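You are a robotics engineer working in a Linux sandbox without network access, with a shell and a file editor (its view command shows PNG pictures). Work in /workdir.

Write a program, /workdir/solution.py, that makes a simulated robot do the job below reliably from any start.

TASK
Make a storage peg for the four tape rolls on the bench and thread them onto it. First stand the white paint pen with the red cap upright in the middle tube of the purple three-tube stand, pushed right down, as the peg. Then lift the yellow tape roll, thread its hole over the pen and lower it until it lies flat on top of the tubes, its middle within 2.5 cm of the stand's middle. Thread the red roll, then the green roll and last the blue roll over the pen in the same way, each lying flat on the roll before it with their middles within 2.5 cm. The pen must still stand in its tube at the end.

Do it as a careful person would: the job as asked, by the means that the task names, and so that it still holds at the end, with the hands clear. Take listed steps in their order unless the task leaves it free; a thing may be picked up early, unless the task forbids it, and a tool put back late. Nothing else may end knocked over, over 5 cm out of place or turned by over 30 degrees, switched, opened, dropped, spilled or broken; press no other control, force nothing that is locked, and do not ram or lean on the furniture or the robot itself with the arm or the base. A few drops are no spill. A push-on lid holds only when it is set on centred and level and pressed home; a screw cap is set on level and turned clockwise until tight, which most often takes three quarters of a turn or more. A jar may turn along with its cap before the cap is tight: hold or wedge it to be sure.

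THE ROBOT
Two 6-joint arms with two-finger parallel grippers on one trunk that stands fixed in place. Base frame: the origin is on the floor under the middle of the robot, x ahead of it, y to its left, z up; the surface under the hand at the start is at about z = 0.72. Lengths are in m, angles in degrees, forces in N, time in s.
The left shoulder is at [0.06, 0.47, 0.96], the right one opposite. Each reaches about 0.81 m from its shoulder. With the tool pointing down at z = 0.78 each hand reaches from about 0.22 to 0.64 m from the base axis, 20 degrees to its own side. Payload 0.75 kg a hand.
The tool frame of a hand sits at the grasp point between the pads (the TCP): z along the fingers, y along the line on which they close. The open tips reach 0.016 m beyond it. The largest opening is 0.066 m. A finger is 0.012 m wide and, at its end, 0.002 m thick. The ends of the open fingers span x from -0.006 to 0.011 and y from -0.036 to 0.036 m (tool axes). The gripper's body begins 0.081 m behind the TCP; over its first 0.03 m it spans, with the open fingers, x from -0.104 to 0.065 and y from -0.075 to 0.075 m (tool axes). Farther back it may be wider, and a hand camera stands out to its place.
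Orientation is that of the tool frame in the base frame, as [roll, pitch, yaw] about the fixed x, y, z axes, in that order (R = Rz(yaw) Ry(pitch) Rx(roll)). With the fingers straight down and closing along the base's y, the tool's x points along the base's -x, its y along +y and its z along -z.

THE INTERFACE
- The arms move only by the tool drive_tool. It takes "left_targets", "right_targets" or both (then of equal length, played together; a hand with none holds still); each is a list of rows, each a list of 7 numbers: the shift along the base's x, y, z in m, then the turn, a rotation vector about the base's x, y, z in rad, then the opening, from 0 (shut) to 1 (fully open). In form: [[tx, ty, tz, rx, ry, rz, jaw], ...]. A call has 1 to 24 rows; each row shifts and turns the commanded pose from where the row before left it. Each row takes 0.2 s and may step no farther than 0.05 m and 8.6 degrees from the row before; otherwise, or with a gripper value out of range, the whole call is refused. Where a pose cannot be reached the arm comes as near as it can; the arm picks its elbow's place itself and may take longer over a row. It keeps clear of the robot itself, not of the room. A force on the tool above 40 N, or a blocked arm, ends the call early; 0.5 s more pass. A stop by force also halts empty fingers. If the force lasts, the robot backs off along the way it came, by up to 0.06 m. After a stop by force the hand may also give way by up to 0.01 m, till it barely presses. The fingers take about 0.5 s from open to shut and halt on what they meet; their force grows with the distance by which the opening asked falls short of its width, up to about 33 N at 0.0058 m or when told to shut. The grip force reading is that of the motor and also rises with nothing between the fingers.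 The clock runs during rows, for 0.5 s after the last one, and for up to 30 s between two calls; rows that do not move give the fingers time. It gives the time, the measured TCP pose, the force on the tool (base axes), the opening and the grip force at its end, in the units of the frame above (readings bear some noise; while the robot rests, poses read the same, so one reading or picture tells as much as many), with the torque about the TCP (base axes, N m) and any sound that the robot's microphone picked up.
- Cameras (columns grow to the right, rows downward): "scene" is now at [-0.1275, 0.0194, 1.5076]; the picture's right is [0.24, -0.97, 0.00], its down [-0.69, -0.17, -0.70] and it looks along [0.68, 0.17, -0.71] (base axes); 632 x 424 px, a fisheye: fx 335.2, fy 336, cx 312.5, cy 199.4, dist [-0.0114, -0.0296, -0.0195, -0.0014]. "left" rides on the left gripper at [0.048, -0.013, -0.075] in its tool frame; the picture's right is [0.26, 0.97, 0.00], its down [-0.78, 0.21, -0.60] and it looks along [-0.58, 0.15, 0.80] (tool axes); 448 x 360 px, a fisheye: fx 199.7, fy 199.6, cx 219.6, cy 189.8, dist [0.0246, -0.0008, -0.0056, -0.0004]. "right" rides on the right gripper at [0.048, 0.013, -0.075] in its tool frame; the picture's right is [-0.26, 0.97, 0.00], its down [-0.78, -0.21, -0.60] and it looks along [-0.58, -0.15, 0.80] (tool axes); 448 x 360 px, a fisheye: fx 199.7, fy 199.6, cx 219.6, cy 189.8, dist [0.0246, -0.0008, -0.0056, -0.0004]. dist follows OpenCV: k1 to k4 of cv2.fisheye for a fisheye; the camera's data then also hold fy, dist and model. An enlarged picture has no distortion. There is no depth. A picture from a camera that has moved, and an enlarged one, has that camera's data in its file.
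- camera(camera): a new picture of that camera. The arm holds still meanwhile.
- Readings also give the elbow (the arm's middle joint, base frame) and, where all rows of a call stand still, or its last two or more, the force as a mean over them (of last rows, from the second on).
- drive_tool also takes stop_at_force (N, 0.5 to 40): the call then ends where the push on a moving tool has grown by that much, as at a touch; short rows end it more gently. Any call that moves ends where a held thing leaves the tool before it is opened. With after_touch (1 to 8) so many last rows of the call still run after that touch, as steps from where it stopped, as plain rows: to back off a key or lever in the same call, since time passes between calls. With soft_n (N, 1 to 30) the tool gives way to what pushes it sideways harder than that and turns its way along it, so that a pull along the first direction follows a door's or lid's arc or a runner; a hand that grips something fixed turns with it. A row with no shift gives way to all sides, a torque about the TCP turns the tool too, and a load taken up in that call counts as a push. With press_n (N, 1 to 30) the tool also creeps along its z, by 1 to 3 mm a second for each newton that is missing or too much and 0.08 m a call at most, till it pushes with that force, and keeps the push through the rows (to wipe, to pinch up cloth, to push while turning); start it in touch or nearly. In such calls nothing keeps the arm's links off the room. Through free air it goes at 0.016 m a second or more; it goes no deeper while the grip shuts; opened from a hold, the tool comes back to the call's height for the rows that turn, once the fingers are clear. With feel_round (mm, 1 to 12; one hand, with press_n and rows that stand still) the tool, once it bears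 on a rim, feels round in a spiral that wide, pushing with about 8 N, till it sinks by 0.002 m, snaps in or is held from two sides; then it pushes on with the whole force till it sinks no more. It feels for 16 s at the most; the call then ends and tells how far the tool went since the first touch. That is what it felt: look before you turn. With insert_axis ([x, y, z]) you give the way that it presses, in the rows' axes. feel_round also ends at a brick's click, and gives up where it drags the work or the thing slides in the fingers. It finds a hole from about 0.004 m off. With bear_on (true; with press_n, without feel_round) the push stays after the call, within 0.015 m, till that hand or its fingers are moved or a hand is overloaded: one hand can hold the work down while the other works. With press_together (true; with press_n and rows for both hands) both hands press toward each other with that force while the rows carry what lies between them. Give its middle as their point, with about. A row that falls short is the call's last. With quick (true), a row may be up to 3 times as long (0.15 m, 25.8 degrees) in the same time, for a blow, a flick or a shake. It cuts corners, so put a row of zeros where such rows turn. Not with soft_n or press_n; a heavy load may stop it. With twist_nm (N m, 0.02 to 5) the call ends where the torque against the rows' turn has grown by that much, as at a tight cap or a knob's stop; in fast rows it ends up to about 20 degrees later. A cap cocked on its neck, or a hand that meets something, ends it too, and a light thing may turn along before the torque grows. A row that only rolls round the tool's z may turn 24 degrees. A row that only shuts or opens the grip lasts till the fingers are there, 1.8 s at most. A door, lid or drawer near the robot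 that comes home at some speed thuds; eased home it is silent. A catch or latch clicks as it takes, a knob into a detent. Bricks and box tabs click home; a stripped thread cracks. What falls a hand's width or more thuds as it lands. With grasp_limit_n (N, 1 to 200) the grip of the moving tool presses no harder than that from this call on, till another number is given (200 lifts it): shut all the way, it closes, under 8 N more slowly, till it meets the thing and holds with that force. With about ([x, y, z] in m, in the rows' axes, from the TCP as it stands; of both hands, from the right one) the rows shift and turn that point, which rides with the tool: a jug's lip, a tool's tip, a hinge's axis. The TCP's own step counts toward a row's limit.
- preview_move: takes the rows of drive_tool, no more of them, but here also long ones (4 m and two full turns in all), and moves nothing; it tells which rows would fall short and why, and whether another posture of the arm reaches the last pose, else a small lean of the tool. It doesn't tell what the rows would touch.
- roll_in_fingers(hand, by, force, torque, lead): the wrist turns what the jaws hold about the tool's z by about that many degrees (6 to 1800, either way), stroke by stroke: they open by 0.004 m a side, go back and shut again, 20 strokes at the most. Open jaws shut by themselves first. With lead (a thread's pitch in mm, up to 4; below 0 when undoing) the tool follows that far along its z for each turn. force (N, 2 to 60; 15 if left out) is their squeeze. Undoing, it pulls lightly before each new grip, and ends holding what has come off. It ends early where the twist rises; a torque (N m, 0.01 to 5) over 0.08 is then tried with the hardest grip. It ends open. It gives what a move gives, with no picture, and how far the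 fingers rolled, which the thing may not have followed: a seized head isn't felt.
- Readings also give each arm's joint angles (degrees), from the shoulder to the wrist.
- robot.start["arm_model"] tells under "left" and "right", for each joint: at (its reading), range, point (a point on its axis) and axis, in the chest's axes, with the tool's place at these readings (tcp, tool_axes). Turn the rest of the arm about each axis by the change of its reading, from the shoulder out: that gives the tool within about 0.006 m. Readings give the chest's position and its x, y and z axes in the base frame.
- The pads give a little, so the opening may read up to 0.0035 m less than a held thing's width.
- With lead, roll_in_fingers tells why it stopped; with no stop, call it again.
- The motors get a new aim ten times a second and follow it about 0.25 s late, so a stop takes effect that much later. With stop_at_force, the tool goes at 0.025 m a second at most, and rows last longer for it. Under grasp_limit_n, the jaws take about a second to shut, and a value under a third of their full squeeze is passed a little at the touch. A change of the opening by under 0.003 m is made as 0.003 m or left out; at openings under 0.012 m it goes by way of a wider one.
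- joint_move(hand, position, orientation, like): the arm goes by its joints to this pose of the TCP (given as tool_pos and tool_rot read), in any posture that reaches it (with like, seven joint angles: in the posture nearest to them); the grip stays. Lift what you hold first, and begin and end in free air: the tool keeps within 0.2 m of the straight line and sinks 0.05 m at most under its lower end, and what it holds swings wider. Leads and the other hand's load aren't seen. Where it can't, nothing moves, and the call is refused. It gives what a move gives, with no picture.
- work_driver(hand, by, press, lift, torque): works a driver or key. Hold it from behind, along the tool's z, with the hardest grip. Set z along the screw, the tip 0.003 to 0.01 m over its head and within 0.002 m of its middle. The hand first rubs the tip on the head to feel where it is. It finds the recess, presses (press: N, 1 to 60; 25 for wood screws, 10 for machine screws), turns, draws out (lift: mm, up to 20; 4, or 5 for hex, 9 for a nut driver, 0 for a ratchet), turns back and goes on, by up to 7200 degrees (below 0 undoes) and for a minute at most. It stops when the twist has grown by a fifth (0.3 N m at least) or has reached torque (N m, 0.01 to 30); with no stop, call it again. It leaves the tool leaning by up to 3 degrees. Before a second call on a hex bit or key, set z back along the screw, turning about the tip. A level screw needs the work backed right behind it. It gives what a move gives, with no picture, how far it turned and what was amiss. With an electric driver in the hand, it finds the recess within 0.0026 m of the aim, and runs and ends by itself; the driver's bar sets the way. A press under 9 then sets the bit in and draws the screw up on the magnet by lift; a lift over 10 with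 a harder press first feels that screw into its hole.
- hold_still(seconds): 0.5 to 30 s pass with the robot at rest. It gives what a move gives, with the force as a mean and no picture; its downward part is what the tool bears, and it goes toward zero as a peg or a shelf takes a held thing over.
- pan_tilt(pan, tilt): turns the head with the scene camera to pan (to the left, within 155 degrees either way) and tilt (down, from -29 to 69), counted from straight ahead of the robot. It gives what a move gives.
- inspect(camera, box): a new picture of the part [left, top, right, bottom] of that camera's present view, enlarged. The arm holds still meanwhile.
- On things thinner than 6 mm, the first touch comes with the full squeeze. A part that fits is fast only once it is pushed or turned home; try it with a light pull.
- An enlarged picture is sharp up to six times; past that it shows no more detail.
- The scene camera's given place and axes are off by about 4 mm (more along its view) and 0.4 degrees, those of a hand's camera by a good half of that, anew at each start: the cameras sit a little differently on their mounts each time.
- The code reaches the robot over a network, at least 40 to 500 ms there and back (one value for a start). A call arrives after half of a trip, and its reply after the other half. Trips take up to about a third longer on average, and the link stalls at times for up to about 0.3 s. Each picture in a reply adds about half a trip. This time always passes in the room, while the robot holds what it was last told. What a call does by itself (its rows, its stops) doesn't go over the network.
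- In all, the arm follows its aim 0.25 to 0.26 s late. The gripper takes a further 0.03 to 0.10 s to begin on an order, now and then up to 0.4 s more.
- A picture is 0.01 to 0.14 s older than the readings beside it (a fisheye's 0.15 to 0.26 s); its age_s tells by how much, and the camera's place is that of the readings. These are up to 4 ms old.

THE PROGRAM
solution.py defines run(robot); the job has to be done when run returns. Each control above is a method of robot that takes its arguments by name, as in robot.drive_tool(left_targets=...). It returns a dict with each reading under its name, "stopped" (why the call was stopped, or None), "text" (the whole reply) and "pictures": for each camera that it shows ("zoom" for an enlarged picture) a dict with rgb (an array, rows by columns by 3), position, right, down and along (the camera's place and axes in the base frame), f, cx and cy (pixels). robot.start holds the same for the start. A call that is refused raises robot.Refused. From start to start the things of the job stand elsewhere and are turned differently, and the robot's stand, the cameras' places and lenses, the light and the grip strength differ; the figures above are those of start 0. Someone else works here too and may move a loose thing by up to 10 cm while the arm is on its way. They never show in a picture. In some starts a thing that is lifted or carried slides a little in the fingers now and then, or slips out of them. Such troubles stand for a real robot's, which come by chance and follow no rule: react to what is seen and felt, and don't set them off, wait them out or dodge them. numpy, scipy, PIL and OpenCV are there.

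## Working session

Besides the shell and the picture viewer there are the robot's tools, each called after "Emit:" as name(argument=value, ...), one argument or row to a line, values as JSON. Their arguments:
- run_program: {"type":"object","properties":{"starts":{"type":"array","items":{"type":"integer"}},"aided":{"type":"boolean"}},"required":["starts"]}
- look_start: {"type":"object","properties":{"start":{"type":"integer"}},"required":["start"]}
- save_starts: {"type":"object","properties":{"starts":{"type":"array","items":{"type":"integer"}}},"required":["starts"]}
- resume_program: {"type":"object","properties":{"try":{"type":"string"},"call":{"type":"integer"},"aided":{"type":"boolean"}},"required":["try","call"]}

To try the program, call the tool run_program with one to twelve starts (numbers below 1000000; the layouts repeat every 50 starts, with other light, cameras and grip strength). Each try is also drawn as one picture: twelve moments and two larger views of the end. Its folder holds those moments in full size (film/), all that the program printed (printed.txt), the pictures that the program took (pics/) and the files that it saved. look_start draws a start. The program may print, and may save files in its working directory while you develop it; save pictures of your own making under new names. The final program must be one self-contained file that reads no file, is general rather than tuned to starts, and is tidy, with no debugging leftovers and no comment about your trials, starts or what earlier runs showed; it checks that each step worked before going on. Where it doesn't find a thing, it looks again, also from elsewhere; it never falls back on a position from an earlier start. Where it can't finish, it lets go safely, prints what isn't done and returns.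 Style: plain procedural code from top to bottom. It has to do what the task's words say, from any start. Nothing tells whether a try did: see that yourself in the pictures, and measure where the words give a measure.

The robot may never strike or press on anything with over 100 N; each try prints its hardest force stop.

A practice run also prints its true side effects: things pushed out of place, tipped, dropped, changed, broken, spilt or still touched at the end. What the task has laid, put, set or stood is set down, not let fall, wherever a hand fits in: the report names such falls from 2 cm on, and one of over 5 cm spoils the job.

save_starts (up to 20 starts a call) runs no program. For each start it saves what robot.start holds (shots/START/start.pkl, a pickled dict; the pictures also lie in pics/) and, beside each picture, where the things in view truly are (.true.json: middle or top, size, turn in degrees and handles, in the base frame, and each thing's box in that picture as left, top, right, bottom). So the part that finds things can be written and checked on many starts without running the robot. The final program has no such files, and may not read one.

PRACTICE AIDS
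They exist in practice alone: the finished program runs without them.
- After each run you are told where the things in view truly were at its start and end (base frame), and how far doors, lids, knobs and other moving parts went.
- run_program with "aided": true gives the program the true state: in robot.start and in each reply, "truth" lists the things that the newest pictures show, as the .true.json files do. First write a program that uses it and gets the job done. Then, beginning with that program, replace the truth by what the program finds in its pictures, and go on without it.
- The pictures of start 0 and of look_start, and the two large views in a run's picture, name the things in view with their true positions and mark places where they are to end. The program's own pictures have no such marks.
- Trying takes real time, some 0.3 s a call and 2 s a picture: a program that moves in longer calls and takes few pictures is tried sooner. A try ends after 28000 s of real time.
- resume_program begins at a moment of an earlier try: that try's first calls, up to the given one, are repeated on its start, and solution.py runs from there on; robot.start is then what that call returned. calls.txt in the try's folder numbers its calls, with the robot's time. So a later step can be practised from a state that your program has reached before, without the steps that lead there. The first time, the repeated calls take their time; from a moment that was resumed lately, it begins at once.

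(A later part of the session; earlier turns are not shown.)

```bash
cd /workdir && ls && cat core.py | sed -n 1,520p
```

```text
aik.py
base.py
cal.pkl
col.py
core.py
core_v0.py
core_v1.py
core_v10.py
core_v2.py
core_v3.py
core_v4.py
core_v5.py
core_v6.py
core_v7.py
core_v8.py
core_v9.py
dbg.py
exp1.py
exp2.py
exp3.py
exp4.py
exp5.py
exp6.py
exp7.py
exp8.py
exp_rel.py
firsts.py
force.py
giveup.py
kin.py
lib0.py
m.png
m_pen.png
m_stand.png
mont.py
mov0.py
pics
pl.sh
rep.py
runs
shots
solution.py
start0
summ.py
t1.py
t10.py
t11.py
t12.py
t13.py
t14.py
t15.py
t16.py
t17.py
t18.py
t19.py
t2.py
t20.py
t21.py
t22.py
t23.py
t24.py
t25.py
t26.py
t3.py
t4.py
t5.py
t6.py
t7.py
t8.py
t9.py
view.py
vis0.py
"""Stand the paint pen in the stand's middle tube and thread the four tape rolls onto it.

Poses are 4 x 4 matrices in the base frame. Things are measured by fitting their outlines to
enlarged pictures. A hand is steered onto a thing by its own camera; what it holds is steered
to its place by the other hand's camera and the scene camera, both lined up on the stand.
"""
import cv2
import numpy as np
from numpy.linalg import inv, norm
from scipy.ndimage import distance_transform_edt
from scipy.spatial.transform import Rotation

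BENCH = 0.72
UP = np.array([0.0, 0.0, 1.0])
SIDE = {"left": -1, "right": 1}
OTHER = {"left": "right", "right": "left"}
FULL_OPENING, NARROW_OPENING, TIGHT_OPENING = 0.066, 0.034, 0.024
CARRY_HEIGHT = 0.92
# The front and the top of the robot's own deck.
DECK_FRONT, DECK_TOP = 0.186, 0.835
# Cross-sections of the gripper: z in the tool frame, and its extent toward +x, -x and each y.
GRIPPER_SECTIONS = [(0.016, 0.008, 0.006, 0.021), (-0.005, 0.01, 0.008, 0.024),
                    (-0.025, 0.011, 0.018, 0.03), (-0.045, 0.016, 0.028, 0.04),
                    (-0.068, 0.057, 0.028, 0.04), (-0.082, 0.057, 0.028, 0.07),
                    (-0.1, 0.05, 0.1, 0.07), (-0.12, 0.04, 0.106, 0.06),
                    (-0.14, 0.035, 0.1, 0.05), (-0.17, 0.035, 0.04, 0.04)]
GRIPPER = np.array([[(front if np.cos(a) > 0 else back) * np.cos(a), side * np.sin(a), z]
                    for z, front, back, side in GRIPPER_SECTIONS
                    for a in np.arange(20) * np.pi / 10])
# The middles of the cells, 1 cm wide, into which the space over the bench is divided.
CELLS = np.moveaxis(np.mgrid[0.1:0.8:0.01, -0.8:0.8:0.01, BENCH:BENCH + 0.2:0.01], 0, -1)

# Rolls in their order: outer radius, outer radius of the card core, height. Origin in the middle.
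ROLLS = {"yellow": (0.045, 0.035, 0.02), "red": (0.045, 0.035, 0.02),
         "green": (0.045, 0.035, 0.02), "blue": (0.048, 0.0375, 0.012)}
# The stand has its origin under its middle and its tubes along y.
TUBE_TOP, TUBE_FLOOR, TUBE_PITCH = 0.048, 0.008, 0.05
# The pen has its origin at its foot and z toward the cap.
PEN_LENGTH, PEN_RADIUS, PEN_GRIP = 0.1355, 0.0081, 0.07
# How far the fingers may lean in a grip, so that the hand clears the pen, and the trouble of each.
LEANS = {"pen": [(40, 0), (35, 0.5), (30, 1)], "yellow": [(50, 0), (45, 2), (40, 5)],
         **dict.fromkeys(["red", "green", "blue"], [(45, 0), (50, 0.5), (40, 2)])}
# Lowest hue, highest hue and lowest saturation of each colour.
COLOURS = {"yellow": (41, 70, 0.4), "red": (-18, 14, 0.4), "green": (85, 155, 0.25),
           "blue": (205, 243, 0.35), "purple": (246, 295, 0.33)}

reading = {}  # the newest readings of the robot
way = {}      # for each hand, the way in which each joint turned last
jaw = {}      # for each hand, the opening asked last
skew = {}     # for each hand, how its camera last saw the stand displaced
views = {}    # for each camera, a whole picture; a hand camera's pose is that in its tool frame
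known = {}    # for the stand and each loose thing, the pose at which it was seen last
placed = {}   # for each thing that is in its place, its pose in the stand's frame
tried = []    # the tool poses at which a hand has set out to grip the present thing
room = np.ones(CELLS.shape[:3])  # for each cell, its distance from the things not in the job


# ---------------------------------------------------------------- poses

def frame(position=(0, 0, 0), axes=np.eye(3)):
    pose = np.eye(4)
    pose[:3, :3], pose[:3, 3] = axes, position
    return pose


def turn(vector):
    return Rotation.from_rotvec(vector).as_matrix()


def yawed(degrees):
    return turn(np.radians(degrees) * UP)


def unit(vector):
    return vector / max(norm(vector), 1e-12)


def carry(pose, points):
    return np.asarray(points) @ pose[:3, :3].T + pose[:3, 3]


def between(a, b):
    """The shift and the turn, both in base axes, that lead from pose a to pose b."""
    return np.r_[b[:3, 3] - a[:3, 3], Rotation.from_matrix(b[:3, :3] @ a[:3, :3].T).as_rotvec()]


def moved(pose, step):
    return frame(pose[:3, 3] + step[:3], turn(step[3:]) @ pose[:3, :3])


def raised(pose, height):
    return frame(height * UP) @ pose


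def tilt_of(pose):
    return np.degrees(np.arccos(np.clip(pose[2, 2], -1, 1)))


def upright(pose):
    """The pose's axes after the smallest turn that brings its z upward."""
    return turn(unit(np.cross(pose[:3, 2], UP)) * np.radians(tilt_of(pose))) @ pose[:3, :3]


def pointing(heading, lean):
    """Tool axes with the fingers leaning from straight down toward a heading, camera below."""
    return yawed(heading) @ turn([0, np.radians(180 - lean), 0])


# ---------------------------------------------------------------- arms

def shoulder(hand):
    return np.array([0.06, -0.47 * SIDE[hand], 0.96])


def joints(hand, pose):
    """The six joint angles for a tool pose (as for a right arm) and the arm's stretch."""
    wrist = carry(pose, [0, 0, -0.2]) - shoulder(hand)
    upper, fore, kink, stretch = np.hypot(0.0595, 0.3), 0.3, np.arctan2(0.0595, 0.3), norm(wrist)
    at_shoulder, at_elbow = np.arccos(np.clip(
        [(upper**2 + stretch**2 - fore**2) / (2 * upper * stretch),
         (upper**2 + fore**2 - stretch**2) / (2 * upper * fore)], -1, 1))
    base = np.arctan2(wrist[1], wrist[0])
    lift = np.arctan2(norm(wrist[:2]), wrist[2]) - at_shoulder - kink
    elbow = np.pi - at_elbow + kink
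    rest = Rotation.from_euler("ZY", [base, lift + elbow]).as_matrix().T @ pose[:3, :3]
    wrist_angles = [np.arctan2(rest[1, 2], rest[0, 2]), np.arccos(np.clip(rest[2, 2], -1, 1)),
                    np.arctan2(rest[2, 1], -rest[2, 0])]
    return np.degrees([base, lift, elbow, *wrist_angles]), stretch


def pose_at(hand, angles):
    upper = Rotation.from_euler("ZY", angles[:2], degrees=True)
    fore = upper * Rotation.from_euler("Y", angles[2], degrees=True)
    tool = fore * Rotation.from_euler("ZYZ", angles[3:], degrees=True)
    reach = upper.apply([0.0595, 0, 0.3]) + fore.apply(0.3 * UP) + tool.apply(0.2 * UP)
    return frame(shoulder(hand) + reach, tool.as_matrix())


def strain(hand, pose):
    """How awkward a tool pose is; from 100 on the arm cannot take it."""
    angles, stretch = joints(hand, pose)
    wrist = carry(pose, [0, 0, -0.2])
    nearness = np.array([(stretch - 0.52) / 0.078, (0.3 - stretch) / 0.12, (40 - angles[4]) / 26,
                         (angles[4] - 90) / 30, (abs(angles[3]) - 80) / 80,
                         (abs(angles[5]) - 130) / 36, (angles[1] - 55) / 12,
                         (0.2 - norm(wrist[:2])) / 0.1])
    effort = (stretch / 0.6) ** 2 + (max(stretch - 0.57, 0) / 0.007) ** 2 + (angles[3] / 150) ** 2
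    return effort + np.sum(np.maximum(nearness, 0) ** 2) + 100 * np.any(nearness > 1)


def tool_pose(hand):
    axes = Rotation.from_euler("xyz", reading[hand + "_tool_rot"], degrees=True).as_matrix()
    return frame(reading[hand + "_tool_pos"], axes)


def aim_for(hand, pose):
    """The command that holds the tool at a pose: friction makes each joint trail its aim."""
    angles, stretch = joints(hand, pose)
    return pose_at(hand, angles + way[hand] * [0.1, 3.7 * stretch**2, 0.4, 0.2, 0.2, 0.1])


def drive(robot, hand, rows, **options):
    """Play rows of shifts and turns; False if the robot stopped early."""
    for first in range(0, len(rows), 24):
        targets = [[*map(float, row), jaw[hand]] for row in rows[first:first + 24]]
        try:
            reading.update(robot.drive_tool(**{hand + "_targets": targets}, **options))
        except robot.Refused:
            return False
        if reading["stopped"]:
            return False
    return True


def follow(robot, hand, path):
    """Lead the tool from where it is through a list of poses."""
    angles, aim, rows = joints(hand, tool_pose(hand))[0], aim_for(hand, tool_pose(hand)), []
    for pose in path:
        before, angles = angles, joints(hand, pose)[0]
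        way[hand] = np.where(abs(angles - before) > 0.06, np.sign(angles - before), way[hand])
        step, aim = between(aim, aim_for(hand, pose)), aim_for(hand, pose)
        parts = 1 + int(max(norm(step[:3]) / 0.049, norm(step[3:]) / 0.148))
        rows += [step / parts] * parts
    return drive(robot, hand, rows)


def line(start, goal, pace):
    step = between(start, goal)
    count = 1 + int(max(norm(step[:3]) / pace, norm(step[3:]) / 0.1))
    return [moved(start, step * (i + 1) / count) for i in range(count)]


def arc(hand, start, goal, pace):
    """A path on which the joints turn evenly while the tool's height changes evenly too."""
    a, b = joints(hand, start)[0], joints(hand, goal)[0]
    count = 1 + int(max(norm(between(start, goal)[:3]) / pace, max(abs(b - a)) / (200 * pace)))
    shares = np.arange(1, count + 1) / count
    path = [pose_at(hand, a + share * (b - a)) for share in shares]
    heights = start[2, 3] + shares * (goal[2, 3] - start[2, 3])
    return [raised(pose, height - pose[2, 3]) for pose, height in zip(path, heights)]


def move(robot, hand, goal, pace=0.02):
    return follow(robot, hand, line(tool_pose(hand), goal, pace))


def settle(robot, hand, goal, pace=0.008, across=0.0015, down=0.002):
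    """Move in a line, and correct until the readings are within the given distances."""
    for _ in range(4):
        if not move(robot, hand, goal, pace):
            return False
        miss = between(tool_pose(hand), goal)
        if norm(miss[:2]) < across and abs(miss[2]) < down:
            break
    return True


def touch_down(robot, hand, lowest, force):
    """Let the tool creep down till it bears on something or has sunk to a height; then ease off."""
    start = tool_pose(hand)
    for count in range(7):
        before = tool_pose(hand)[2, 3]
        if not drive(robot, hand, [np.zeros(6)] * 5, press_n=force, insert_axis=[0, 0, -1]):
            return False
        after = tool_pose(hand)[2, 3]
        if after < lowest or (count and before - after < 0.001):
            break
    way[hand] = np.sign(joints(hand, raised(start, -0.01))[0] - joints(hand, start)[0])
    return move(robot, hand, raised(tool_pose(hand), 0.0008 * force))


def set_opening(robot, hand, width):
    jaw[hand] = float(min(width / FULL_OPENING, 1))
    return drive(robot, hand, [np.zeros(6)] * 2)


def holding(hand):
    return jaw[hand] == 0 and 0.003 < reading[hand + "_gripper_width"] < 0.022


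def at_height(pose, height):
    return raised(pose, max(height - pose[2, 3], 0))


def travel(robot, hand, goal, pace=0.04, height=CARRY_HEIGHT):
    """Go straight up, and then across to above a goal, clear of the things on the bench."""
    start = at_height(tool_pose(hand), height)
    rise = line(tool_pose(hand), start, pace / 2) if tool_pose(hand)[2, 3] < height - 0.01 else []
    return follow(robot, hand, rise + arc(hand, start, at_height(goal, height), pace))


def park(robot, hand):
    """Take a hand up and to its own side, out of the way and out of the scene camera's view."""
    goal = frame([0.33, -0.48 * SIDE[hand], 0.98], pointing(15 * SIDE[hand], 10))
    if norm(between(tool_pose(hand), goal)[:3]) > 0.05:
        travel(robot, hand, goal)


# ---------------------------------------------------------------- pictures

def picture(data):
    axes = np.c_[data["right"], data["down"], data["along"]]
    return {"rgb": np.asarray(data["rgb"], np.float32), "dist": data.get("dist"),
            "pose": frame(data["position"], Rotation.from_matrix(axes).as_matrix()),
            "f": np.array([data["f"], data.get("fy", data["f"])]),
            "centre": np.array([data["cx"], data["cy"]])}


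def project(pic, points):
    local = carry(inv(pic["pose"]), np.atleast_2d(points))
    if pic["dist"] is None:
        return pic["centre"] + pic["f"] * local[:, :2] / np.maximum(local[:, 2:], 0.01)
    radius = norm(local[:, :2], axis=1, keepdims=True) + 1e-12
    angle = np.arctan2(radius, local[:, 2:])
    bent = angle * np.polyval([*pic["dist"][::-1], 1], angle**2)
    return pic["centre"] + pic["f"] * local[:, :2] * bent / radius


def whole_view(robot, camera):
    pic = picture(robot.camera(camera=camera)["pictures"][camera])
    mount = pic["pose"] if camera == "scene" else inv(tool_pose(camera)) @ pic["pose"]
    views[camera] = {**pic, "pose": mount}
    return pic


def close_view(robot, camera, things, margin=14):
    """An enlarged picture of some things, given by name and pose; None if they are out of view."""
    view = dict(views[camera])
    if camera != "scene":
        view["pose"] = tool_pose(camera) @ view["pose"]
    points = np.vstack([carry(pose, outline) for name, pose in things.items()
                        for _, _, outline in outlines(name, pose, view)])
    pixels, size = project(view, points), view["rgb"].shape[1::-1]
    low, high = np.clip([pixels.min(0) - margin, pixels.max(0) + margin], 0, size).astype(int)
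    if min(high - low) < 24:
        return None
    try:
        reply = robot.inspect(camera=camera, box=[*low.tolist(), *high.tolist()])
    except robot.Refused:
        return None
    return picture(reply["pictures"]["zoom"])


def top_view(pic):
    """A whole picture, redrawn as if its camera looked straight down on the bench."""
    eye, scale = pic["pose"][:3, 3], 400
    rows, columns = np.mgrid[:280, :640]
    points = np.c_[0.8 - rows.ravel() / scale, 0.8 - columns.ravel() / scale,
                   np.full(rows.size, BENCH)]
    pixels = project(pic, points).reshape(280, 640, 2).astype(np.float32)
    return {"rgb": cv2.remap(pic["rgb"], pixels, None, cv2.INTER_LINEAR), "dist": None,
            "pose": frame(eye, [[0, -1, 0], [-1, 0, 0], [0, 0, -1]]),
            "f": np.full(2, scale * (eye[2] - BENCH)), "centre": scale * (0.8 - eye[1::-1])}


def colour_mask(pic, colour):
    if colour not in pic:
        hue, saturation, value = cv2.split(cv2.cvtColor(
            cv2.GaussianBlur(pic["rgb"] / 255, (0, 0), 0.7), cv2.COLOR_RGB2HSV))
        low, high, least = COLOURS[colour]
        pic[colour] = np.float32(((hue - low) % 360 < high - low) & (saturation > least)
                                 & (saturation * value > 0.06))
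    return pic[colour]


# ---------------------------------------------------------------- outlines of the things

def circle(radius, z, y=0):
    angles = np.linspace(0, 2 * np.pi, 40, endpoint=False)
    return np.c_[radius * np.cos(angles), y + radius * np.sin(angles), np.full(40, z)]


def cylinder(eye, radius, low, high, y=0, faces=(True, True)):
    """The outline of a cylinder along z as seen from eye, with or without its two end faces."""
    half = np.arccos(min(1, radius / np.hypot(eye[0], eye[1] - y)))
    near, far = np.linspace(-half, half, 24), np.linspace(-half, half - 2 * np.pi, 24)
    lower = far if faces[0] and eye[2] < low else near
    upper = far if faces[1] and eye[2] > high else near
    angles = np.r_[lower, upper[::-1]] + np.arctan2(eye[1] - y, eye[0])
    return np.c_[radius * np.cos(angles), y + radius * np.sin(angles), np.repeat([low, high], 24)]


def plate(eye):
    """The outline of the stand's foot, a slab with rounded edges, as seen from eye."""
    ball = np.vstack([circle(np.cos(a), np.sin(a))[::4] for a in np.linspace(-1.5, 1.5, 7)])
    points = np.vstack([[x, y, z] + 0.0023 * ball for x in (-0.0324, 0.0324)
                        for y in (-0.0724, 0.0724) for z in (0.0023, 0.0053)])
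    shadow = (points - eye)[:, :2] / (points - eye)[:, 2:]
    return points[cv2.convexHull(np.float32(1000 * shadow), returnPoints=False)[:, 0]]


def outlines(name, pose, pic):
    """A thing's outlines in its own frame: colour (None: any edge), whether a hole, points.

    The first has the thing's colour; those of another colour belong to what covers the thing.
    """
    eye = carry(inv(pose), pic["pose"][:3, 3])
    if name == "stand":
        places = (-TUBE_PITCH, 0, TUBE_PITCH)
        tubes = [("purple", False, cylinder(eye, 0.0154, TUBE_FLOOR, TUBE_TOP, y)) for y in places]
        mouths = [(None, True, circle(0.011, TUBE_TOP, y)) for y in places]
        covers = [(roll, False, carry(placed[roll], outlines(roll, pose @ placed[roll], pic)[0][2]))
                  for roll in ROLLS if roll in placed]
        return [("purple", False, plate(eye))] + tubes + mouths + covers
    if name in ("pen", "cap"):
        cap = ("red", False, cylinder(eye, 0.0086, 0.096, PEN_LENGTH, faces=(False, True)))
        band = ("red", False, cylinder(eye, PEN_RADIUS, 0.0775, 0.086, faces=(False, False)))
        barrel = (None, False, cylinder(eye, PEN_RADIUS, 0, 0.0775, faces=(True, False)))
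        return [cap] if name == "cap" else [cap, band, barrel]
    radius, core, height = ROLLS[name]
    return [(name, False, cylinder(eye, radius, -height / 2, height / 2)),
            (name, True, circle(core, np.sign(eye[2]) * height / 2))]


def silhouette(parts, pose, pic, corner, size):
    """Where the colour of a thing with these outlines should show in a window of the picture."""
    image = np.zeros(size[::-1], np.float32)
    for colour, hole, outline in parts:
        if colour:
            pixels = np.clip(project(pic, carry(pose, outline)) - corner, -5000, 5000)
            shows = colour == parts[0][0] and not hole
            cv2.fillPoly(image, [np.int32(pixels.round())], float(shows))
    return image


def matches(name, pose, pic, count=1):
    """The best shifts of a thing across a picture, by its colour: a list of (score, pose)."""
    parts = outlines(name, pose, pic)
    colour, _, main = parts[0]
    pixels = np.vstack([project(pic, carry(pose, outline)) for _, _, outline in parts])
    depth = carry(inv(pic["pose"]) @ pose, main.mean(0))[2]
    rim = 1 + int(0.009 * pic["f"][0] / max(depth, 0.05))
    corner = np.maximum(pixels.min(0), -200).astype(int) - rim
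    size = np.maximum(np.minimum(pixels.max(0), 850).astype(int) + rim - corner, 8)
    shape = silhouette(parts, pose, pic, corner, size)
    near, far = (cv2.dilate(shape, np.ones((2 * width + 1,) * 2)) for width in (rim // 3, rim))
    shape -= far - near
    mask = np.pad(colour_mask(pic, colour), [(size[1] // 2,) * 2, (size[0] // 2,) * 2])
    scores = cv2.matchTemplate(mask, shape, cv2.TM_CCORR) / max((shape > 0).sum(), 1)
    found = []
    for _ in range(count):
        _, score, _, place = cv2.minMaxLoc(scores)
        shift = (place - size // 2 - corner) * depth / pic["f"]
        found.append((score, frame(pic["pose"][:3, :2] @ shift) @ pose))
        cv2.circle(scores, place, 4 * rim, -1, -1)
    return found


def sample(image, pixels):
    return cv2.remap(image, np.float32(pixels), None, cv2.INTER_LINEAR,
                     borderMode=cv2.BORDER_REPLICATE)


def edges(name, pose, pic, reach):
    """Look across the outlines, reach pixels each way, for their edges in the picture.

    Gives points of the thing, the normals and pixels of their edges, and how many were sought.
    """
    size = np.array(pic["rgb"].shape[1::-1])
    parts = outlines(name, pose, pic)
    shape = silhouette(parts, pose, pic, 0, size)
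    steps = np.arange(-reach - 3, reach + 3.1, 0.5)
    found, sought = [], 0
    for colour, hole, outline in parts:
        if colour != parts[0][0] and (colour or reach > 10):
            continue
        outline = np.vstack([outline, outline[:1]])
        trace = project(pic, carry(pose, outline))
        along = np.r_[0, np.cumsum(norm(np.diff(trace, axis=0), axis=1))]
        spots = np.linspace(0, along[-1] - 1, int(np.clip(along[-1] / 5, 12, 150)), endpoint=False)
        points, ahead = (np.stack([np.interp(spots + lead, along, c) for c in outline.T], 1)
                         for lead in (0, 1))
        pixels = project(pic, carry(pose, points))
        outward = np.sign(cv2.contourArea(np.float32(trace), True)) * (-1 if hole else 1)
        normals = (project(pic, carry(pose, ahead)) - pixels)[:, ::-1] * [outward, -outward]
        normals /= norm(normals, axis=1, keepdims=True) + 1e-12
        lines = pixels[:, None] + steps[:, None] * normals[:, None]
        colours = sample(pic["rgb"], lines)
        within, without = sample(shape, [pixels - 2 * normals, pixels + 3 * normals]) > 0.5
        if colour:
            inside = sample(colour_mask(pic, colour), lines) > 0.5
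            hits = inside[:, 3:-7] & inside[:, 5:-5] & ~inside[:, 6:-4] & ~inside[:, 8:-2]
            open_edge = within & ~without
        else:
            change = colours[:, 7:-3] - colours[:, 4:-6]
            contrast = norm(change, axis=2) + 2 * abs(change[..., 0] - change[..., 2])
            hits = contrast >= np.maximum(contrast.max(1, keepdims=True), 12)
            open_edge = within | (not hole)
        nearest = np.where(hits, abs(steps[5:-5]), np.inf).argmin(1) + 5
        window = nearest[:, None] + np.arange(-4, 5)
        slope = np.take_along_axis(norm(np.diff(colours, axis=1), axis=2) ** 2, window, 1) + 1e-6
        seen = pixels + np.average(steps[window] + 0.25, 1, slope)[:, None] * normals
        good = open_edge & hits.any(1) & np.all((seen > 2) & (seen < size - 3), axis=1)
        found.append(np.c_[points, normals, seen][good])
        sought += open_edge.sum()
    found = np.vstack(found)
    return found[:, :3], found[:, 3:5], found[:, 5:], sought


def misfits(pose, pics, found):
    return np.concatenate([np.sum((project(pic, carry(pose, points)) - seen) * normals, axis=1)
                           for pic, (points, normals, seen, _) in zip(pics, found)])


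def fit(name, guess, pics, shift=0.02, tilt=0.1, yaw=0.3, reaches=(30, 20, 12, 8, 5, 3)):
    """Fit a thing's pose to pictures; shift, tilt and yaw tell how far off the guess may be.

    Gives the pose and the share of the outlines that the pictures bear out.
    """
    trust = np.array([shift] * 3 + [tilt, tilt, yaw]) ** -2.0
    pose = guess
    for reach in reaches:
        found = [edges(name, pose, pic, reach) for pic in pics]
        for sharpness in (4, 6, 8):
            errors, scale = misfits(pose, pics, found), max(0.7, reach / sharpness)
            slopes = np.stack([(misfits(moved(pose, 1e-5 * step), pics, found) - errors) / 1e-5
                               for step in np.eye(6)], 1)
            weighted = slopes.T / (2 * scale * (1 + (errors / scale) ** 2)) ** 2
            pose = moved(pose, -np.linalg.solve(weighted @ slopes + np.diag(trust),
                                                weighted @ errors + trust * between(guess, pose)))
    return pose, np.sum(abs(misfits(pose, pics, found)) < 1.5) / max(sum(f[3] for f in found), 1)


def locate(name, guess, pics, least, **limits):
    """A thing's pose in pictures that may show it some way off a guess; None if it is not there.

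    Least is the share of its outlines that has to show.
    """
    pics = [pic for pic in pics if pic is not None]
    if not pics:
        return None
    starts = [guess] + [matches(name, guess, pic)[0][1] for pic in pics]
    pose, share = max((fit(name, start, pics, **limits) for start in starts), key=lambda r: r[1])
    return pose if share >= least else None


# ---------------------------------------------------------------- finding things

def lying(name, heading, x=0.4, y=0):
    """The pose of a thing that lies on the bench with its middle at x, y, turned to a heading."""
    if name == "pen":
        middle = frame([x, y, BENCH + PEN_RADIUS], yawed(heading) @ turn([0, -np.pi / 2, 0]))
        return middle @ frame(-PEN_LENGTH / 2 * UP)
    return frame([x, y, BENCH + (ROLLS[name][2] / 2 if name in ROLLS else 0)], yawed(heading))


def barrel_shows(pose, pic):
    """The share of the pen's barrel that is whiter than the bench on both sides of it."""
    points = [[0, y, z] for y in (0, -0.018, 0.018) for z in np.linspace(0.008, 0.068, 10)]
    colours = sample(pic["rgb"], project(pic, carry(pose, points)).reshape(3, 10, 2))
    tint = np.ptp(colours, axis=2) / (colours.max(2) + 1)
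    blue = colours[..., 2] / (colours[..., 0] + 1)
    return np.mean((tint[0] < 0.2) & (blue[0] > blue[1:].max(0) + 0.02))


def candidates(name, top):
    """The likeliest poses of a thing in a top view of the bench, the best first."""
    headings = {"pen": range(0, 360, 5), "stand": range(-90, 90, 10)}.get(name, [0])
    scored = [(score * (barrel_shows(pose, top) if name == "pen" else 1), pose)
              for heading in headings
```

```bash
cd /workdir && cat core.py | sed -n 520,1040p
```

```text
              for heading in headings
              for score, pose in matches(name, lying(name, heading), top, 6)]
    poses = []
    for score, pose in sorted(scored, key=lambda match: -match[0]):
        if score > 0.2 and all(norm(between(pose, other)[:3]) > 0.05 for other in poses):
            poses.append(pose)
    return poses[:3]


def search(robot, name, camera):
    """Look over the bench for a thing and check the likeliest places in enlarged pictures."""
    for guess in candidates(name, top_view(whole_view(robot, camera))):
        pose = locate(name, guess, [close_view(robot, camera, {name: guess})], 0.45,
                      shift=0.01, tilt=0.01 if name == "stand" else 0.1)
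        if pose is not None:
            known[name] = pose
            return True
    return False


def find(robot, name):
    """Search with the scene camera, and then with the hands' cameras from several places."""
    if search(robot, name, "scene"):
        return True
    for x, y, lean in ((0.35, 0.1, -15), (0.33, 0.25, -20), (0.42, 0.15, 0), (0.36, 0.42, -10)):
        for hand in ("right", "left"):
            jaw[hand] = 1.0
            travel(robot, hand, frame([x, -y * SIDE[hand], 0.93], pointing(20 * SIDE[hand], lean)))
            found = search(robot, name, hand)
            park(robot, hand)
            if found:
                return True
    return search(robot, name, "scene")


def posts(name, pose):
    """A thing as a few upright posts: the middle of each one's top, and the radius of each."""
    if name == "stand":
        parts = [(carry(pose, [[0, y, TUBE_TOP] for y in (-0.045, 0, 0.045)]), [0.04] * 3)]
        parts += [posts(other, pose @ placed[other]) for other in placed]
        return [np.concatenate(column) for column in zip(*parts)]
    if name == "pen":
        return carry(pose, np.outer(np.linspace(0.01, 0.13, 6), UP)) + PEN_RADIUS * UP, [0.013] * 6
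    return carry(pose, [ROLLS[name][2] / 2 * UP]), ROLLS[name][:1]


def clutter_mask(top):
    """Where a top view shows things other than the known ones, and the x of the bench's front."""
    colours = np.log(cv2.GaussianBlur(top["rgb"], (0, 0), 1.5) + 8)
    row = int(project(top, known["stand"][:3, 3])[0, 1])
    change = colours - np.median(colours[row - 20:row + 30, 160:480], axis=(0, 1))
    contrast = cv2.morphologyEx(colours[..., 2], cv2.MORPH_GRADIENT, np.ones((3, 3)))
    mask = np.float32((np.ptp(change, axis=2) > 0.11) | (change.mean(2) < -0.55) | (contrast > 0.2))
    last_row = np.flatnonzero(mask[:, 160:480].mean(1) < 0.5).max(initial=row)
    mask[last_row - 10:] = 0
    for name, pose in known.items():
        for point, radius in zip(*posts(name, pose)):
            ends = np.int32(project(top, [point, [*point[:2], BENCH]]))
            cv2.line(mask, *ends.tolist(), 0, int(900 * max(radius + 0.01, 0.04)))
    mask = cv2.morphologyEx(mask, cv2.MORPH_CLOSE, np.ones((5, 5)))
    return cv2.morphologyEx(mask, cv2.MORPH_OPEN, np.ones((7, 7))), 0.8 - last_row / 400


def survey(name):
    """Note where the rolls other than the named one lie, and what else stands on the bench.

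    A cell counts as filled if it and all the cells under it are in line with some clutter.
    Gives the x of the bench's front.
    """
    top = top_view(views["scene"])
    for other in set(ROLLS) - {name, *placed}:
        score, known[other] = matches(other, lying(other, 0), top)[0]
        if score < 0.5:
            del known[other]
    pixels = project(top, CELLS.reshape(-1, 3)).reshape(len(CELLS), -1, 2)
    mask, front = clutter_mask(top)
    in_line = sample(mask, pixels).reshape(room.shape) > 0.5
    filled = np.logical_and.accumulate(in_line, axis=2) & (CELLS[..., 2] < BENCH + 0.115)
    room[:] = 0.01 * distance_transform_edt(~filled) - 0.003
    return front


def stand_views(robot, hand, things):
    """Pictures of the stand and some things by the scene camera and a hand's camera.

    The stand's pose is taken anew from the first, and the hand camera's pose from the stand.
    """
    scene = close_view(robot, "scene", {"stand": known["stand"], **things})
    stand = locate("stand", known["stand"], [scene], 0.33, tilt=0.003)
    if stand is not None:
        known["stand"] = stand
    elif not search(robot, "stand", "scene"):
        return []
    things = {"stand": known["stand"], **things}
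    guesses = {name: skew[hand] @ pose for name, pose in things.items()}
    side = close_view(robot, hand, guesses, 22)
    stand = locate("stand", guesses["stand"], [side], 0.45)
    skew[hand] = frame() if stand is None else stand @ inv(known["stand"])
    return [scene] if stand is None else [scene, {**side, "pose": inv(skew[hand]) @ side["pose"]}]


# ---------------------------------------------------------------- grips and places

def grip_on(name, lean, side):
    """The tool's pose in the frame of a thing that it holds.

    Side tells on which side a roll is held by its wall, or which way round the pen is held.
    """
    if name == "pen":
        axes = turn([0, np.pi / 2, 0]) @ pointing(0, lean) @ yawed(90 - 90 * side)
        tip = np.array([0.001 - PEN_RADIUS, 0, PEN_GRIP])
        return frame(tip - axes @ [0.011 if side * lean > 0 else -0.006, 0, 0.016], axes)
    radius, core, height = ROLLS[name]
    axes = pointing(0, lean)
    tip = np.array([0.2 * height * np.tan(np.radians(lean)), side * (radius + core - 0.005) / 2,
                    0.002 - height / 2])
    return frame(tip - axes @ [0.011 if lean > 0 else -0.006, 0, 0.016], axes)


def seat(name):
    """Where a thing's origin is to end."""
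    if name == "pen":
        return carry(known["stand"], TUBE_FLOOR * UP)
    heights = [size[2] for size in ROLLS.values()][:list(ROLLS).index(name) + 1]
    return carry(known["stand"], (TUBE_TOP + sum(heights) - heights[-1] / 2) * UP)


def over_stand(name):
    """Where a thing's origin waits, clear of the stand and the pen, before it is lowered."""
    height = TUBE_TOP + 0.035 if name == "pen" else TUBE_FLOOR + PEN_LENGTH + 0.06
    return carry(known["stand"], height * UP)


def lie_of(name, pose, heading):
    """A lying thing's frame for a grip: a roll's x to the heading, the pen's x upward."""
    side = unit(np.cross(pose[:3, 2], UP if name == "pen" else yawed(heading)[:, 0]))
    return frame(pose[:3, 3], np.c_[np.cross(side, pose[:3, 2]), side, pose[:3, 2]])


def hover(grasp, back, height):
    return raised(grasp @ frame(-back * UP), height)


def gap_to(points, names):
    """The least distance of some points from the clutter and the named things."""
    cells = np.clip(np.int32((points - CELLS[0, 0, 0]) / 0.01 + 0.5), 0, np.array(room.shape) - 1)
    gaps = [room[tuple(cells.T)].min()]
    for tops, radii in (posts(name, known[name]) for name in names):
        apart = points[:, None] - tops
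        gaps.append(np.maximum(norm(apart[..., :2], axis=2) - radii, apart[..., 2]).min())
    return min(gaps)


def trouble(hand, pose, names):
    """How awkward a tool pose is and how close to the deck and other things; 100 is too much."""
    points = carry(pose, GRIPPER)
    deck = np.maximum(points[:, 0] - DECK_FRONT, points[:, 2] - DECK_TOP).min() - 0.008
    gap = min(deck, gap_to(points, names))
    beyond = np.max((points[:, 0] - pose[0, 3])[points[:, 2] < BENCH + 0.1], initial=0)
    return (strain(hand, pose) + (max(0.02 - gap, 0) / 0.012) ** 2 + 15 * (gap < 0)
            + 100 * (deck < 0) + (max(beyond - 0.04, 0) / 0.03) ** 2)


def on_stand(name, pose):
    """Whether a thing is in the middle tube or round the pen, however well it sits."""
    return norm((pose[:3, 3] - seat(name))[:2]) < 0.03 and pose[2, 3] > seat(name)[2] - 0.006


def off_seat(name, pose):
    """How far a thing is off what bears it; the first roll has less play along the tubes."""
    under = [frame()] + [placed[roll] for roll in ROLLS if roll in placed]
    x, y = (inv(known["stand"]) @ pose - under[-1])[:2, 3]
    return np.hypot(x, 2.5 * y if name == "yellow" else y)


def best_pick(name, pose, hand, grip):
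    """The trouble of taking a lying thing by a grip, and the heading at which it is least."""
    others = set(known) - {name, "stand" if on_stand(name, pose) else name}
    options = []
    for heading in [0] if name == "pen" else SIDE[hand] * np.arange(-40, 111, 10):
        grasp = lie_of(name, pose, heading) @ grip
        repeats = sum(norm(old[:3] - grasp[:3]) < 0.5 and norm(old[:, 3] - grasp[:, 3]) < 0.03
                      for old in tried)
        options.append((trouble(hand, grasp, others)
                        + trouble(hand, hover(grasp, 0.03, 0.04), others)
                        + strain(hand, at_height(grasp, CARRY_HEIGHT)) + 3 * repeats
                        + abs(heading - 50 * SIDE[hand]) / 100, heading))
    return min(options)


def best_put(name, hand, grip):
    """The trouble of bringing a held thing to its seat, and its axes with which it is least."""
    others = set(known) - {name, "stand"}
    facing = np.degrees(np.arctan2(grip[1, 2], grip[0, 2]))
    options = []
    for heading in np.arange(20, 111, 5):
        axes = yawed(SIDE[hand] * heading - facing)
        options.append((trouble(hand, frame(seat(name), axes) @ grip, others)
                        + strain(hand, frame(over_stand(name), axes) @ grip)
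                        + ((heading - 65) / 50) ** 2, axes))
    return min(options, key=lambda option: option[0])


def ways_to_seat(name):
    """Each way to bring a held thing to its seat: trouble, hand, grip, the thing's axes there."""
    ways = []
    for hand in SIDE:
        for lean, cost in LEANS[name]:
            for side in (1, -1) if name == "pen" else (-SIDE[hand],):
                grip = grip_on(name, lean, side)
                more, axes = best_put(name, hand, grip)
                if more < 100:
                    ways.append((cost + more, hand, grip, axes))
    return ways


def plan(name, pose, ways):
    """The best way to take a thing from a pose to its seat: trouble, hand, grip, heading, axes."""
    options = [(np.inf, None, None, None, None)]
    for cost, hand, grip, axes in ways:
        more, heading = best_pick(name, pose, hand, grip)
        options.append((cost + more, hand, grip, heading, axes))
    return min(options, key=lambda option: option[0])


def plan_shift(name, ways, front, limit):
    """A way to lay a thing where it can be taken well: hand, grip, heading and its new pose.

    None if all the ways are more trouble than the limit.
    """
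    others = set(known) - {name}
    spots = [lying(name, heading, x, y)
             for x in np.arange(front + 0.06, known["stand"][0, 3], 0.025)
             for y in np.arange(-0.3, 0.31, 0.03)
             for heading in (range(-90, 91, 30) if name == "pen" else [0])]
    start = posts(name, known[name])[0].mean(0)
    options = []
    for spot in spots:
        points, radii = posts(name, spot)
        gap = gap_to(points * [1, 1, 0], others) - radii[0]
        if gap > 0.012 and points[:, 0].max() < known["stand"][0, 3] + 0.02:
            crowding = (max(0.04 - gap, 0) / 0.015) ** 2
            options.append((10 * norm(points.mean(0) - start) + crowding, spot))
    picks = [(*best_pick(name, known[name], hand, grip), hand, grip) for hand in SIDE
             for grip in (grip_on(name, lean, side) for lean in (-15, 20) for side in (1, -1))]
    best = (limit, None)
    for cost, spot in sorted(options, key=lambda option: option[0]):
        if cost > best[0]:
            break
        cost += plan(name, spot, ways)[0]
        for more, heading, hand, grip in picks:
            if cost + more < best[0]:
                put, turned = best_pick(name, spot, hand, grip)
                if cost + more + put < best[0]:
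                    best = (cost + more + put, (hand, grip, heading, lie_of(name, spot, turned)))
    return best[1]


def watch(robot, hand):
    """Bring a hand's camera to where it sees the stand past its open fingers."""
    target = carry(known["stand"], 0.075 * UP)
    options = []
    for heading in SIDE[hand] * np.arange(50, 111, 10):
        axes = pointing(heading, 45)
        eye = target - 0.27 * axes @ unit(np.array([-0.06, -0.02 * SIDE[hand], 1]))
        goal = frame(eye - axes @ views[hand]["pose"][:3, 3], axes)
        options.append((strain(hand, goal) + ((abs(heading) - 70) / 50) ** 2, goal))
    goal = min(options, key=lambda option: option[0])[1]
    jaw[hand] = 1.0
    if norm(between(tool_pose(hand), goal)[:3]) > 0.03:
        travel(robot, hand, goal)


# ---------------------------------------------------------------- the steps

def let_go(robot, hand, opening):
    """Open the fingers and draw them up and out."""
    set_opening(robot, hand, opening)
    move(robot, hand, hover(tool_pose(hand), 0.015, 0.045), 0.008)


def pick_up(robot, name, hand, grip, heading):
    """Close in on a lying thing by the hand's own camera until two looks agree, and grip it.

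    A thing that shows far from where it was has been moved, and needs a new plan. The fingertips
    feel for the bench; on the stand they stop short of the roll underneath.
    """
    pose = lie_of(name, known.pop(name), heading)
    planned, stacked = pose @ grip, on_stand(name, pose)
    leeway = 0.04 + 0.012 * len(tried)
    tried.append(planned)
    cramped = stacked or gap_to(carry(planned, GRIPPER), known) < 0.004
    opening = TIGHT_OPENING if cramped else NARROW_OPENING
    jaw[hand] = TIGHT_OPENING / FULL_OPENING if stacked else 1.0
    if not travel(robot, hand, hover(planned, 0.04, 0)):
        return False
    for look in range(4):
        back, height, margin = (0.015, 0.025, 18) if look else (0.04, 0.05, 45)
        if not settle(robot, hand, hover(pose @ grip, back, height), 0.02, 0.005, 0.006):
            return False
        seen = locate(name, pose, [close_view(robot, hand, {name: pose}, margin)], 0.45)
        if seen is None:
            return False
        change, pose = norm(between(pose, seen)[:2]), lie_of(name, seen, heading)
        if norm(between(planned, pose @ grip)[:2]) > leeway:
            return False
        if trouble(hand, pose @ grip, ()) >= 100:
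            known[name] = pose
            return False
        if look and change < 0.008:
            break
    else:
        return False
    set_opening(robot, hand, opening)
    grasp = pose @ grip
    there = settle(robot, hand, raised(grasp, 0.012), 0.008, opening / 11, 0.004)
    if there and stacked:
        there = settle(robot, hand, raised(grasp, 0.003), 0.004, 0.003, 0.0015)
    elif there:
        there = touch_down(robot, hand, grasp[2, 3] - 0.006, 4)
    if there:
        set_opening(robot, hand, 0)
    if not holding(hand):
        let_go(robot, hand, opening)
    return holding(hand)


def lay_down(robot, hand, goal, height):
    """Carry a held thing at a height to a tool pose at which it rests on the bench, and let go."""
    if (travel(robot, hand, goal, 0.025, height)
            and settle(robot, hand, raised(goal, 0.018), 0.015, 0.004, 0.004)):
        touch_down(robot, hand, goal[2, 3] - 0.02, 4)
    let_go(robot, hand, NARROW_OPENING)


def shift_over(robot, name, hand, grip, heading, spot):
    """Lay a thing at another spot on the bench."""
    if pick_up(robot, name, hand, grip, heading):
        goal = spot @ grip
        lay_down(robot, hand, raised(goal, min(tool_pose(hand)[2, 3] - goal[2, 3], 0.012)),
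                 CARRY_HEIGHT if placed else BENCH + 0.1)


def next_for_pen(place):
    """Where the held pen's foot may go next on its way down; None once it is in the tube.

    It nears the mouth only from above, since joints that turn back lead the tool astray.
    """
    mouth = carry(known["stand"], TUBE_TOP * UP)
    height, miss = place[2] - mouth[2], norm((place - mouth)[:2])
    if height < -0.004 and miss < 0.008:
        return None
    if height < 0.008 and miss < 0.0017:
        return mouth - 0.012 * UP
    if height < 0.0045 or miss > 0.006:
        return mouth + 0.022 * UP
    return mouth + np.clip(height - 0.007, 0.003, 0.012) * UP


def next_for_roll(name, place, tool):
    """Where a held roll's middle may go next on its way down; None once it may be let go.

    The lower rolls are led a little toward the hand, which leaves its inner finger room beside
    the pen; the first hardly along the tubes, since it only just spans the outer two. A roll
    stops a hair short of its seat, since fingertips that bear on the stack would tip it.
    """
    axes, pen = known["stand"][:3, :3], known["stand"] @ placed["pen"]
    top = carry(pen, PEN_LENGTH * UP)
    toward_hand = unit((carry(tool, -0.03 * UP) - place) * [1, 1, 0])
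    lead = 0.15 * max(top[2] - seat(name)[2] - 0.03, 0)
    wish = (carry(pen, 0.08 * UP) + lead * toward_hand - seat(name)) @ axes
    play = np.array([0.005, 0.002 if name == "yellow" else 0.005, 0])
    goal = seat(name) + axes @ np.clip(wish, -play, play) + 0.0035 * UP
    height, miss = place[2] - goal[2], norm((place - goal)[:2])
    if place[2] > top[2] and norm((place - top)[:2]) > 0.008:
        return top + 0.035 * UP
    if miss < 0.0045 and abs(height) < 0.002:
        return None
    return goal + (0 if miss < 0.004 and height < 0.015 else 0.007) * UP


def lower(robot, name, hand, grip):
    """Steer a held thing down onto its seat, measuring it before each move; push the pen home."""
    pushed = False
    for _ in range(20):
        watch(robot, OTHER[hand])
        tool = tool_pose(hand)
        guess = tool @ inv(grip)
        pose = locate(name, guess, stand_views(robot, OTHER[hand], {name: guess}), 0.3, tilt=0.2)
        if pose is None or not holding(hand):
            return False
        grip, origin, height = inv(pose) @ tool, pose[:3, 3], pose[2, 3] - seat(name)[2]
        place = next_for_pen(origin) if name == "pen" else next_for_roll(name, origin, tool)
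        if place is None and (name != "pen" or pushed and height < 0.005):
            return True
        pushed = place is None
        if pushed:
            went = touch_down(robot, hand, tool[2, 3] - height - 0.004, 5)
        else:
            goals = {yaw: frame(place, yawed(yaw) @ upright(pose)) @ grip
                     for yaw in range(-40, 41, 10)}
            goal = goals[min(goals, key=lambda yaw: trouble(hand, goals[yaw], ()) + abs(yaw) / 4)]
            if trouble(hand, goal, ()) >= 100:
                return False
            if name == "pen" and place[2] < seat(name)[2] + TUBE_TOP + 0.01:
                went = move(robot, hand, goal, 0.004)
            else:
                last = place[2] < seat(name)[2] + 0.005
                went = settle(robot, hand, goal, 0.007, 0.004 if last else 0.0015, 0.0017)
        if not went:
            return False
    return False


def bring(robot, name, hand, grip, axes):
    """Carry a held thing to its seat and let go of it there; failing that, put it back."""
    source, goal = tool_pose(hand), frame(over_stand(name), axes) @ grip
    if travel(robot, hand, goal, 0.025, goal[2, 3]) and lower(robot, name, hand, grip):
        width = reading[hand + "_gripper_width"]
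        opening = NARROW_OPENING if name == "pen" else max(width, 0.01) + 0.007
        # Fingers that spring open at once would knock the pen aslant.
        for step in np.arange(width + 0.0035, opening - 0.003, 0.0035)[:2]:
            set_opening(robot, hand, step)
        let_go(robot, hand, opening)
        return True
    if holding(hand):
        lay_down(robot, hand, source, CARRY_HEIGHT)
    return False


def check(robot, name, hand):
    """Look with a hand's camera and the scene camera: does a thing sit well, does the pen stand?"""
    watch(robot, hand)
    pics = stand_views(robot, hand, {name: frame(seat(name)), "cap": frame(seat("pen"))})
    park(robot, hand)
    pose = locate(name, frame(seat(name)), pics, 0.45, tilt=0.2)
    if pose is None or not on_stand(name, pose):
        return False, False
    known[name] = pose
    sits = (pose[2, 3] < seat(name)[2] + 0.007 and off_seat(name, pose) < 0.021
            and tilt_of(pose) < (12 if name == "pen" else 4))
    if name == "pen":
        return sits, sits
    cap = locate("cap", known["stand"] @ placed["pen"], pics, 0.2)
    if cap is None or not on_stand("pen", cap):
        return sits, False
    placed["pen"] = inv(known["stand"]) @ cap
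    return sits, True


def put_in_place(robot, name):
    """Take a thing to its seat until it is seen to sit well; gives what is amiss, if anything."""
    known.pop(name, None)
    tried.clear()
    for _ in range(10):
        for hand in SIDE:
            park(robot, hand)
        if not find(robot, "stand"):
            return "the stand was not found"
        if name not in known and not find(robot, name):
            return "it was not found"
        front = survey(name)
        ways = ways_to_seat(name)
        cost, hand, grip, heading, axes = plan(name, known[name], ways)
        shift = plan_shift(name, ways, front, min(cost, 100)) if cost > 15 else None
        if shift is not None:
            shift_over(robot, name, *shift)
        elif cost >= 100:
            del known[name]
        elif pick_up(robot, name, hand, grip, heading):
            set_down = bring(robot, name, hand, grip, axes)
            park(robot, hand)
            sits, pen_stands = check(robot, name, OTHER[hand])
            if set_down and not (sits and pen_stands):
                sits, pen_stands = check(robot, name, hand)
            if sits and (set_down or name == "pen"):
                placed[name] = inv(known["stand"]) @ known.pop(name)
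                return None if pen_stands else "the pen is no longer seen to stand in its tube"
    return "it could not be brought to its place"


def take_stock(robot):
    """Strike from the placed things, from the last one back, those that no longer sit well."""
    for hand in SIDE:
        park(robot, hand)
    while placed:
        name, pose = placed.popitem()
        if any(all(check(robot, name, hand)) for hand in SIDE):
            placed[name] = pose
            return


def run(robot):
    reading.update(robot.start)
    for hand in SIDE:
        way[hand], jaw[hand], skew[hand] = np.zeros(6), 1.0, frame()
        whole_view(robot, hand)
    reading.update(robot.pan_tilt(pan=3, tilt=54))
    titles = {"pen": "the pen", **{roll: f"the {roll} roll" for roll in ROLLS}}
    for name, title in titles.items():
        amiss = put_in_place(robot, name)
        if amiss:
            take_stock(robot)
            print(f"Stopped at {title}: {amiss}.")
            print("Not done:", ", ".join(titles[step] for step in titles if step not in placed))
            return
    print("The pen stands in the middle tube with the four rolls round it.")
```

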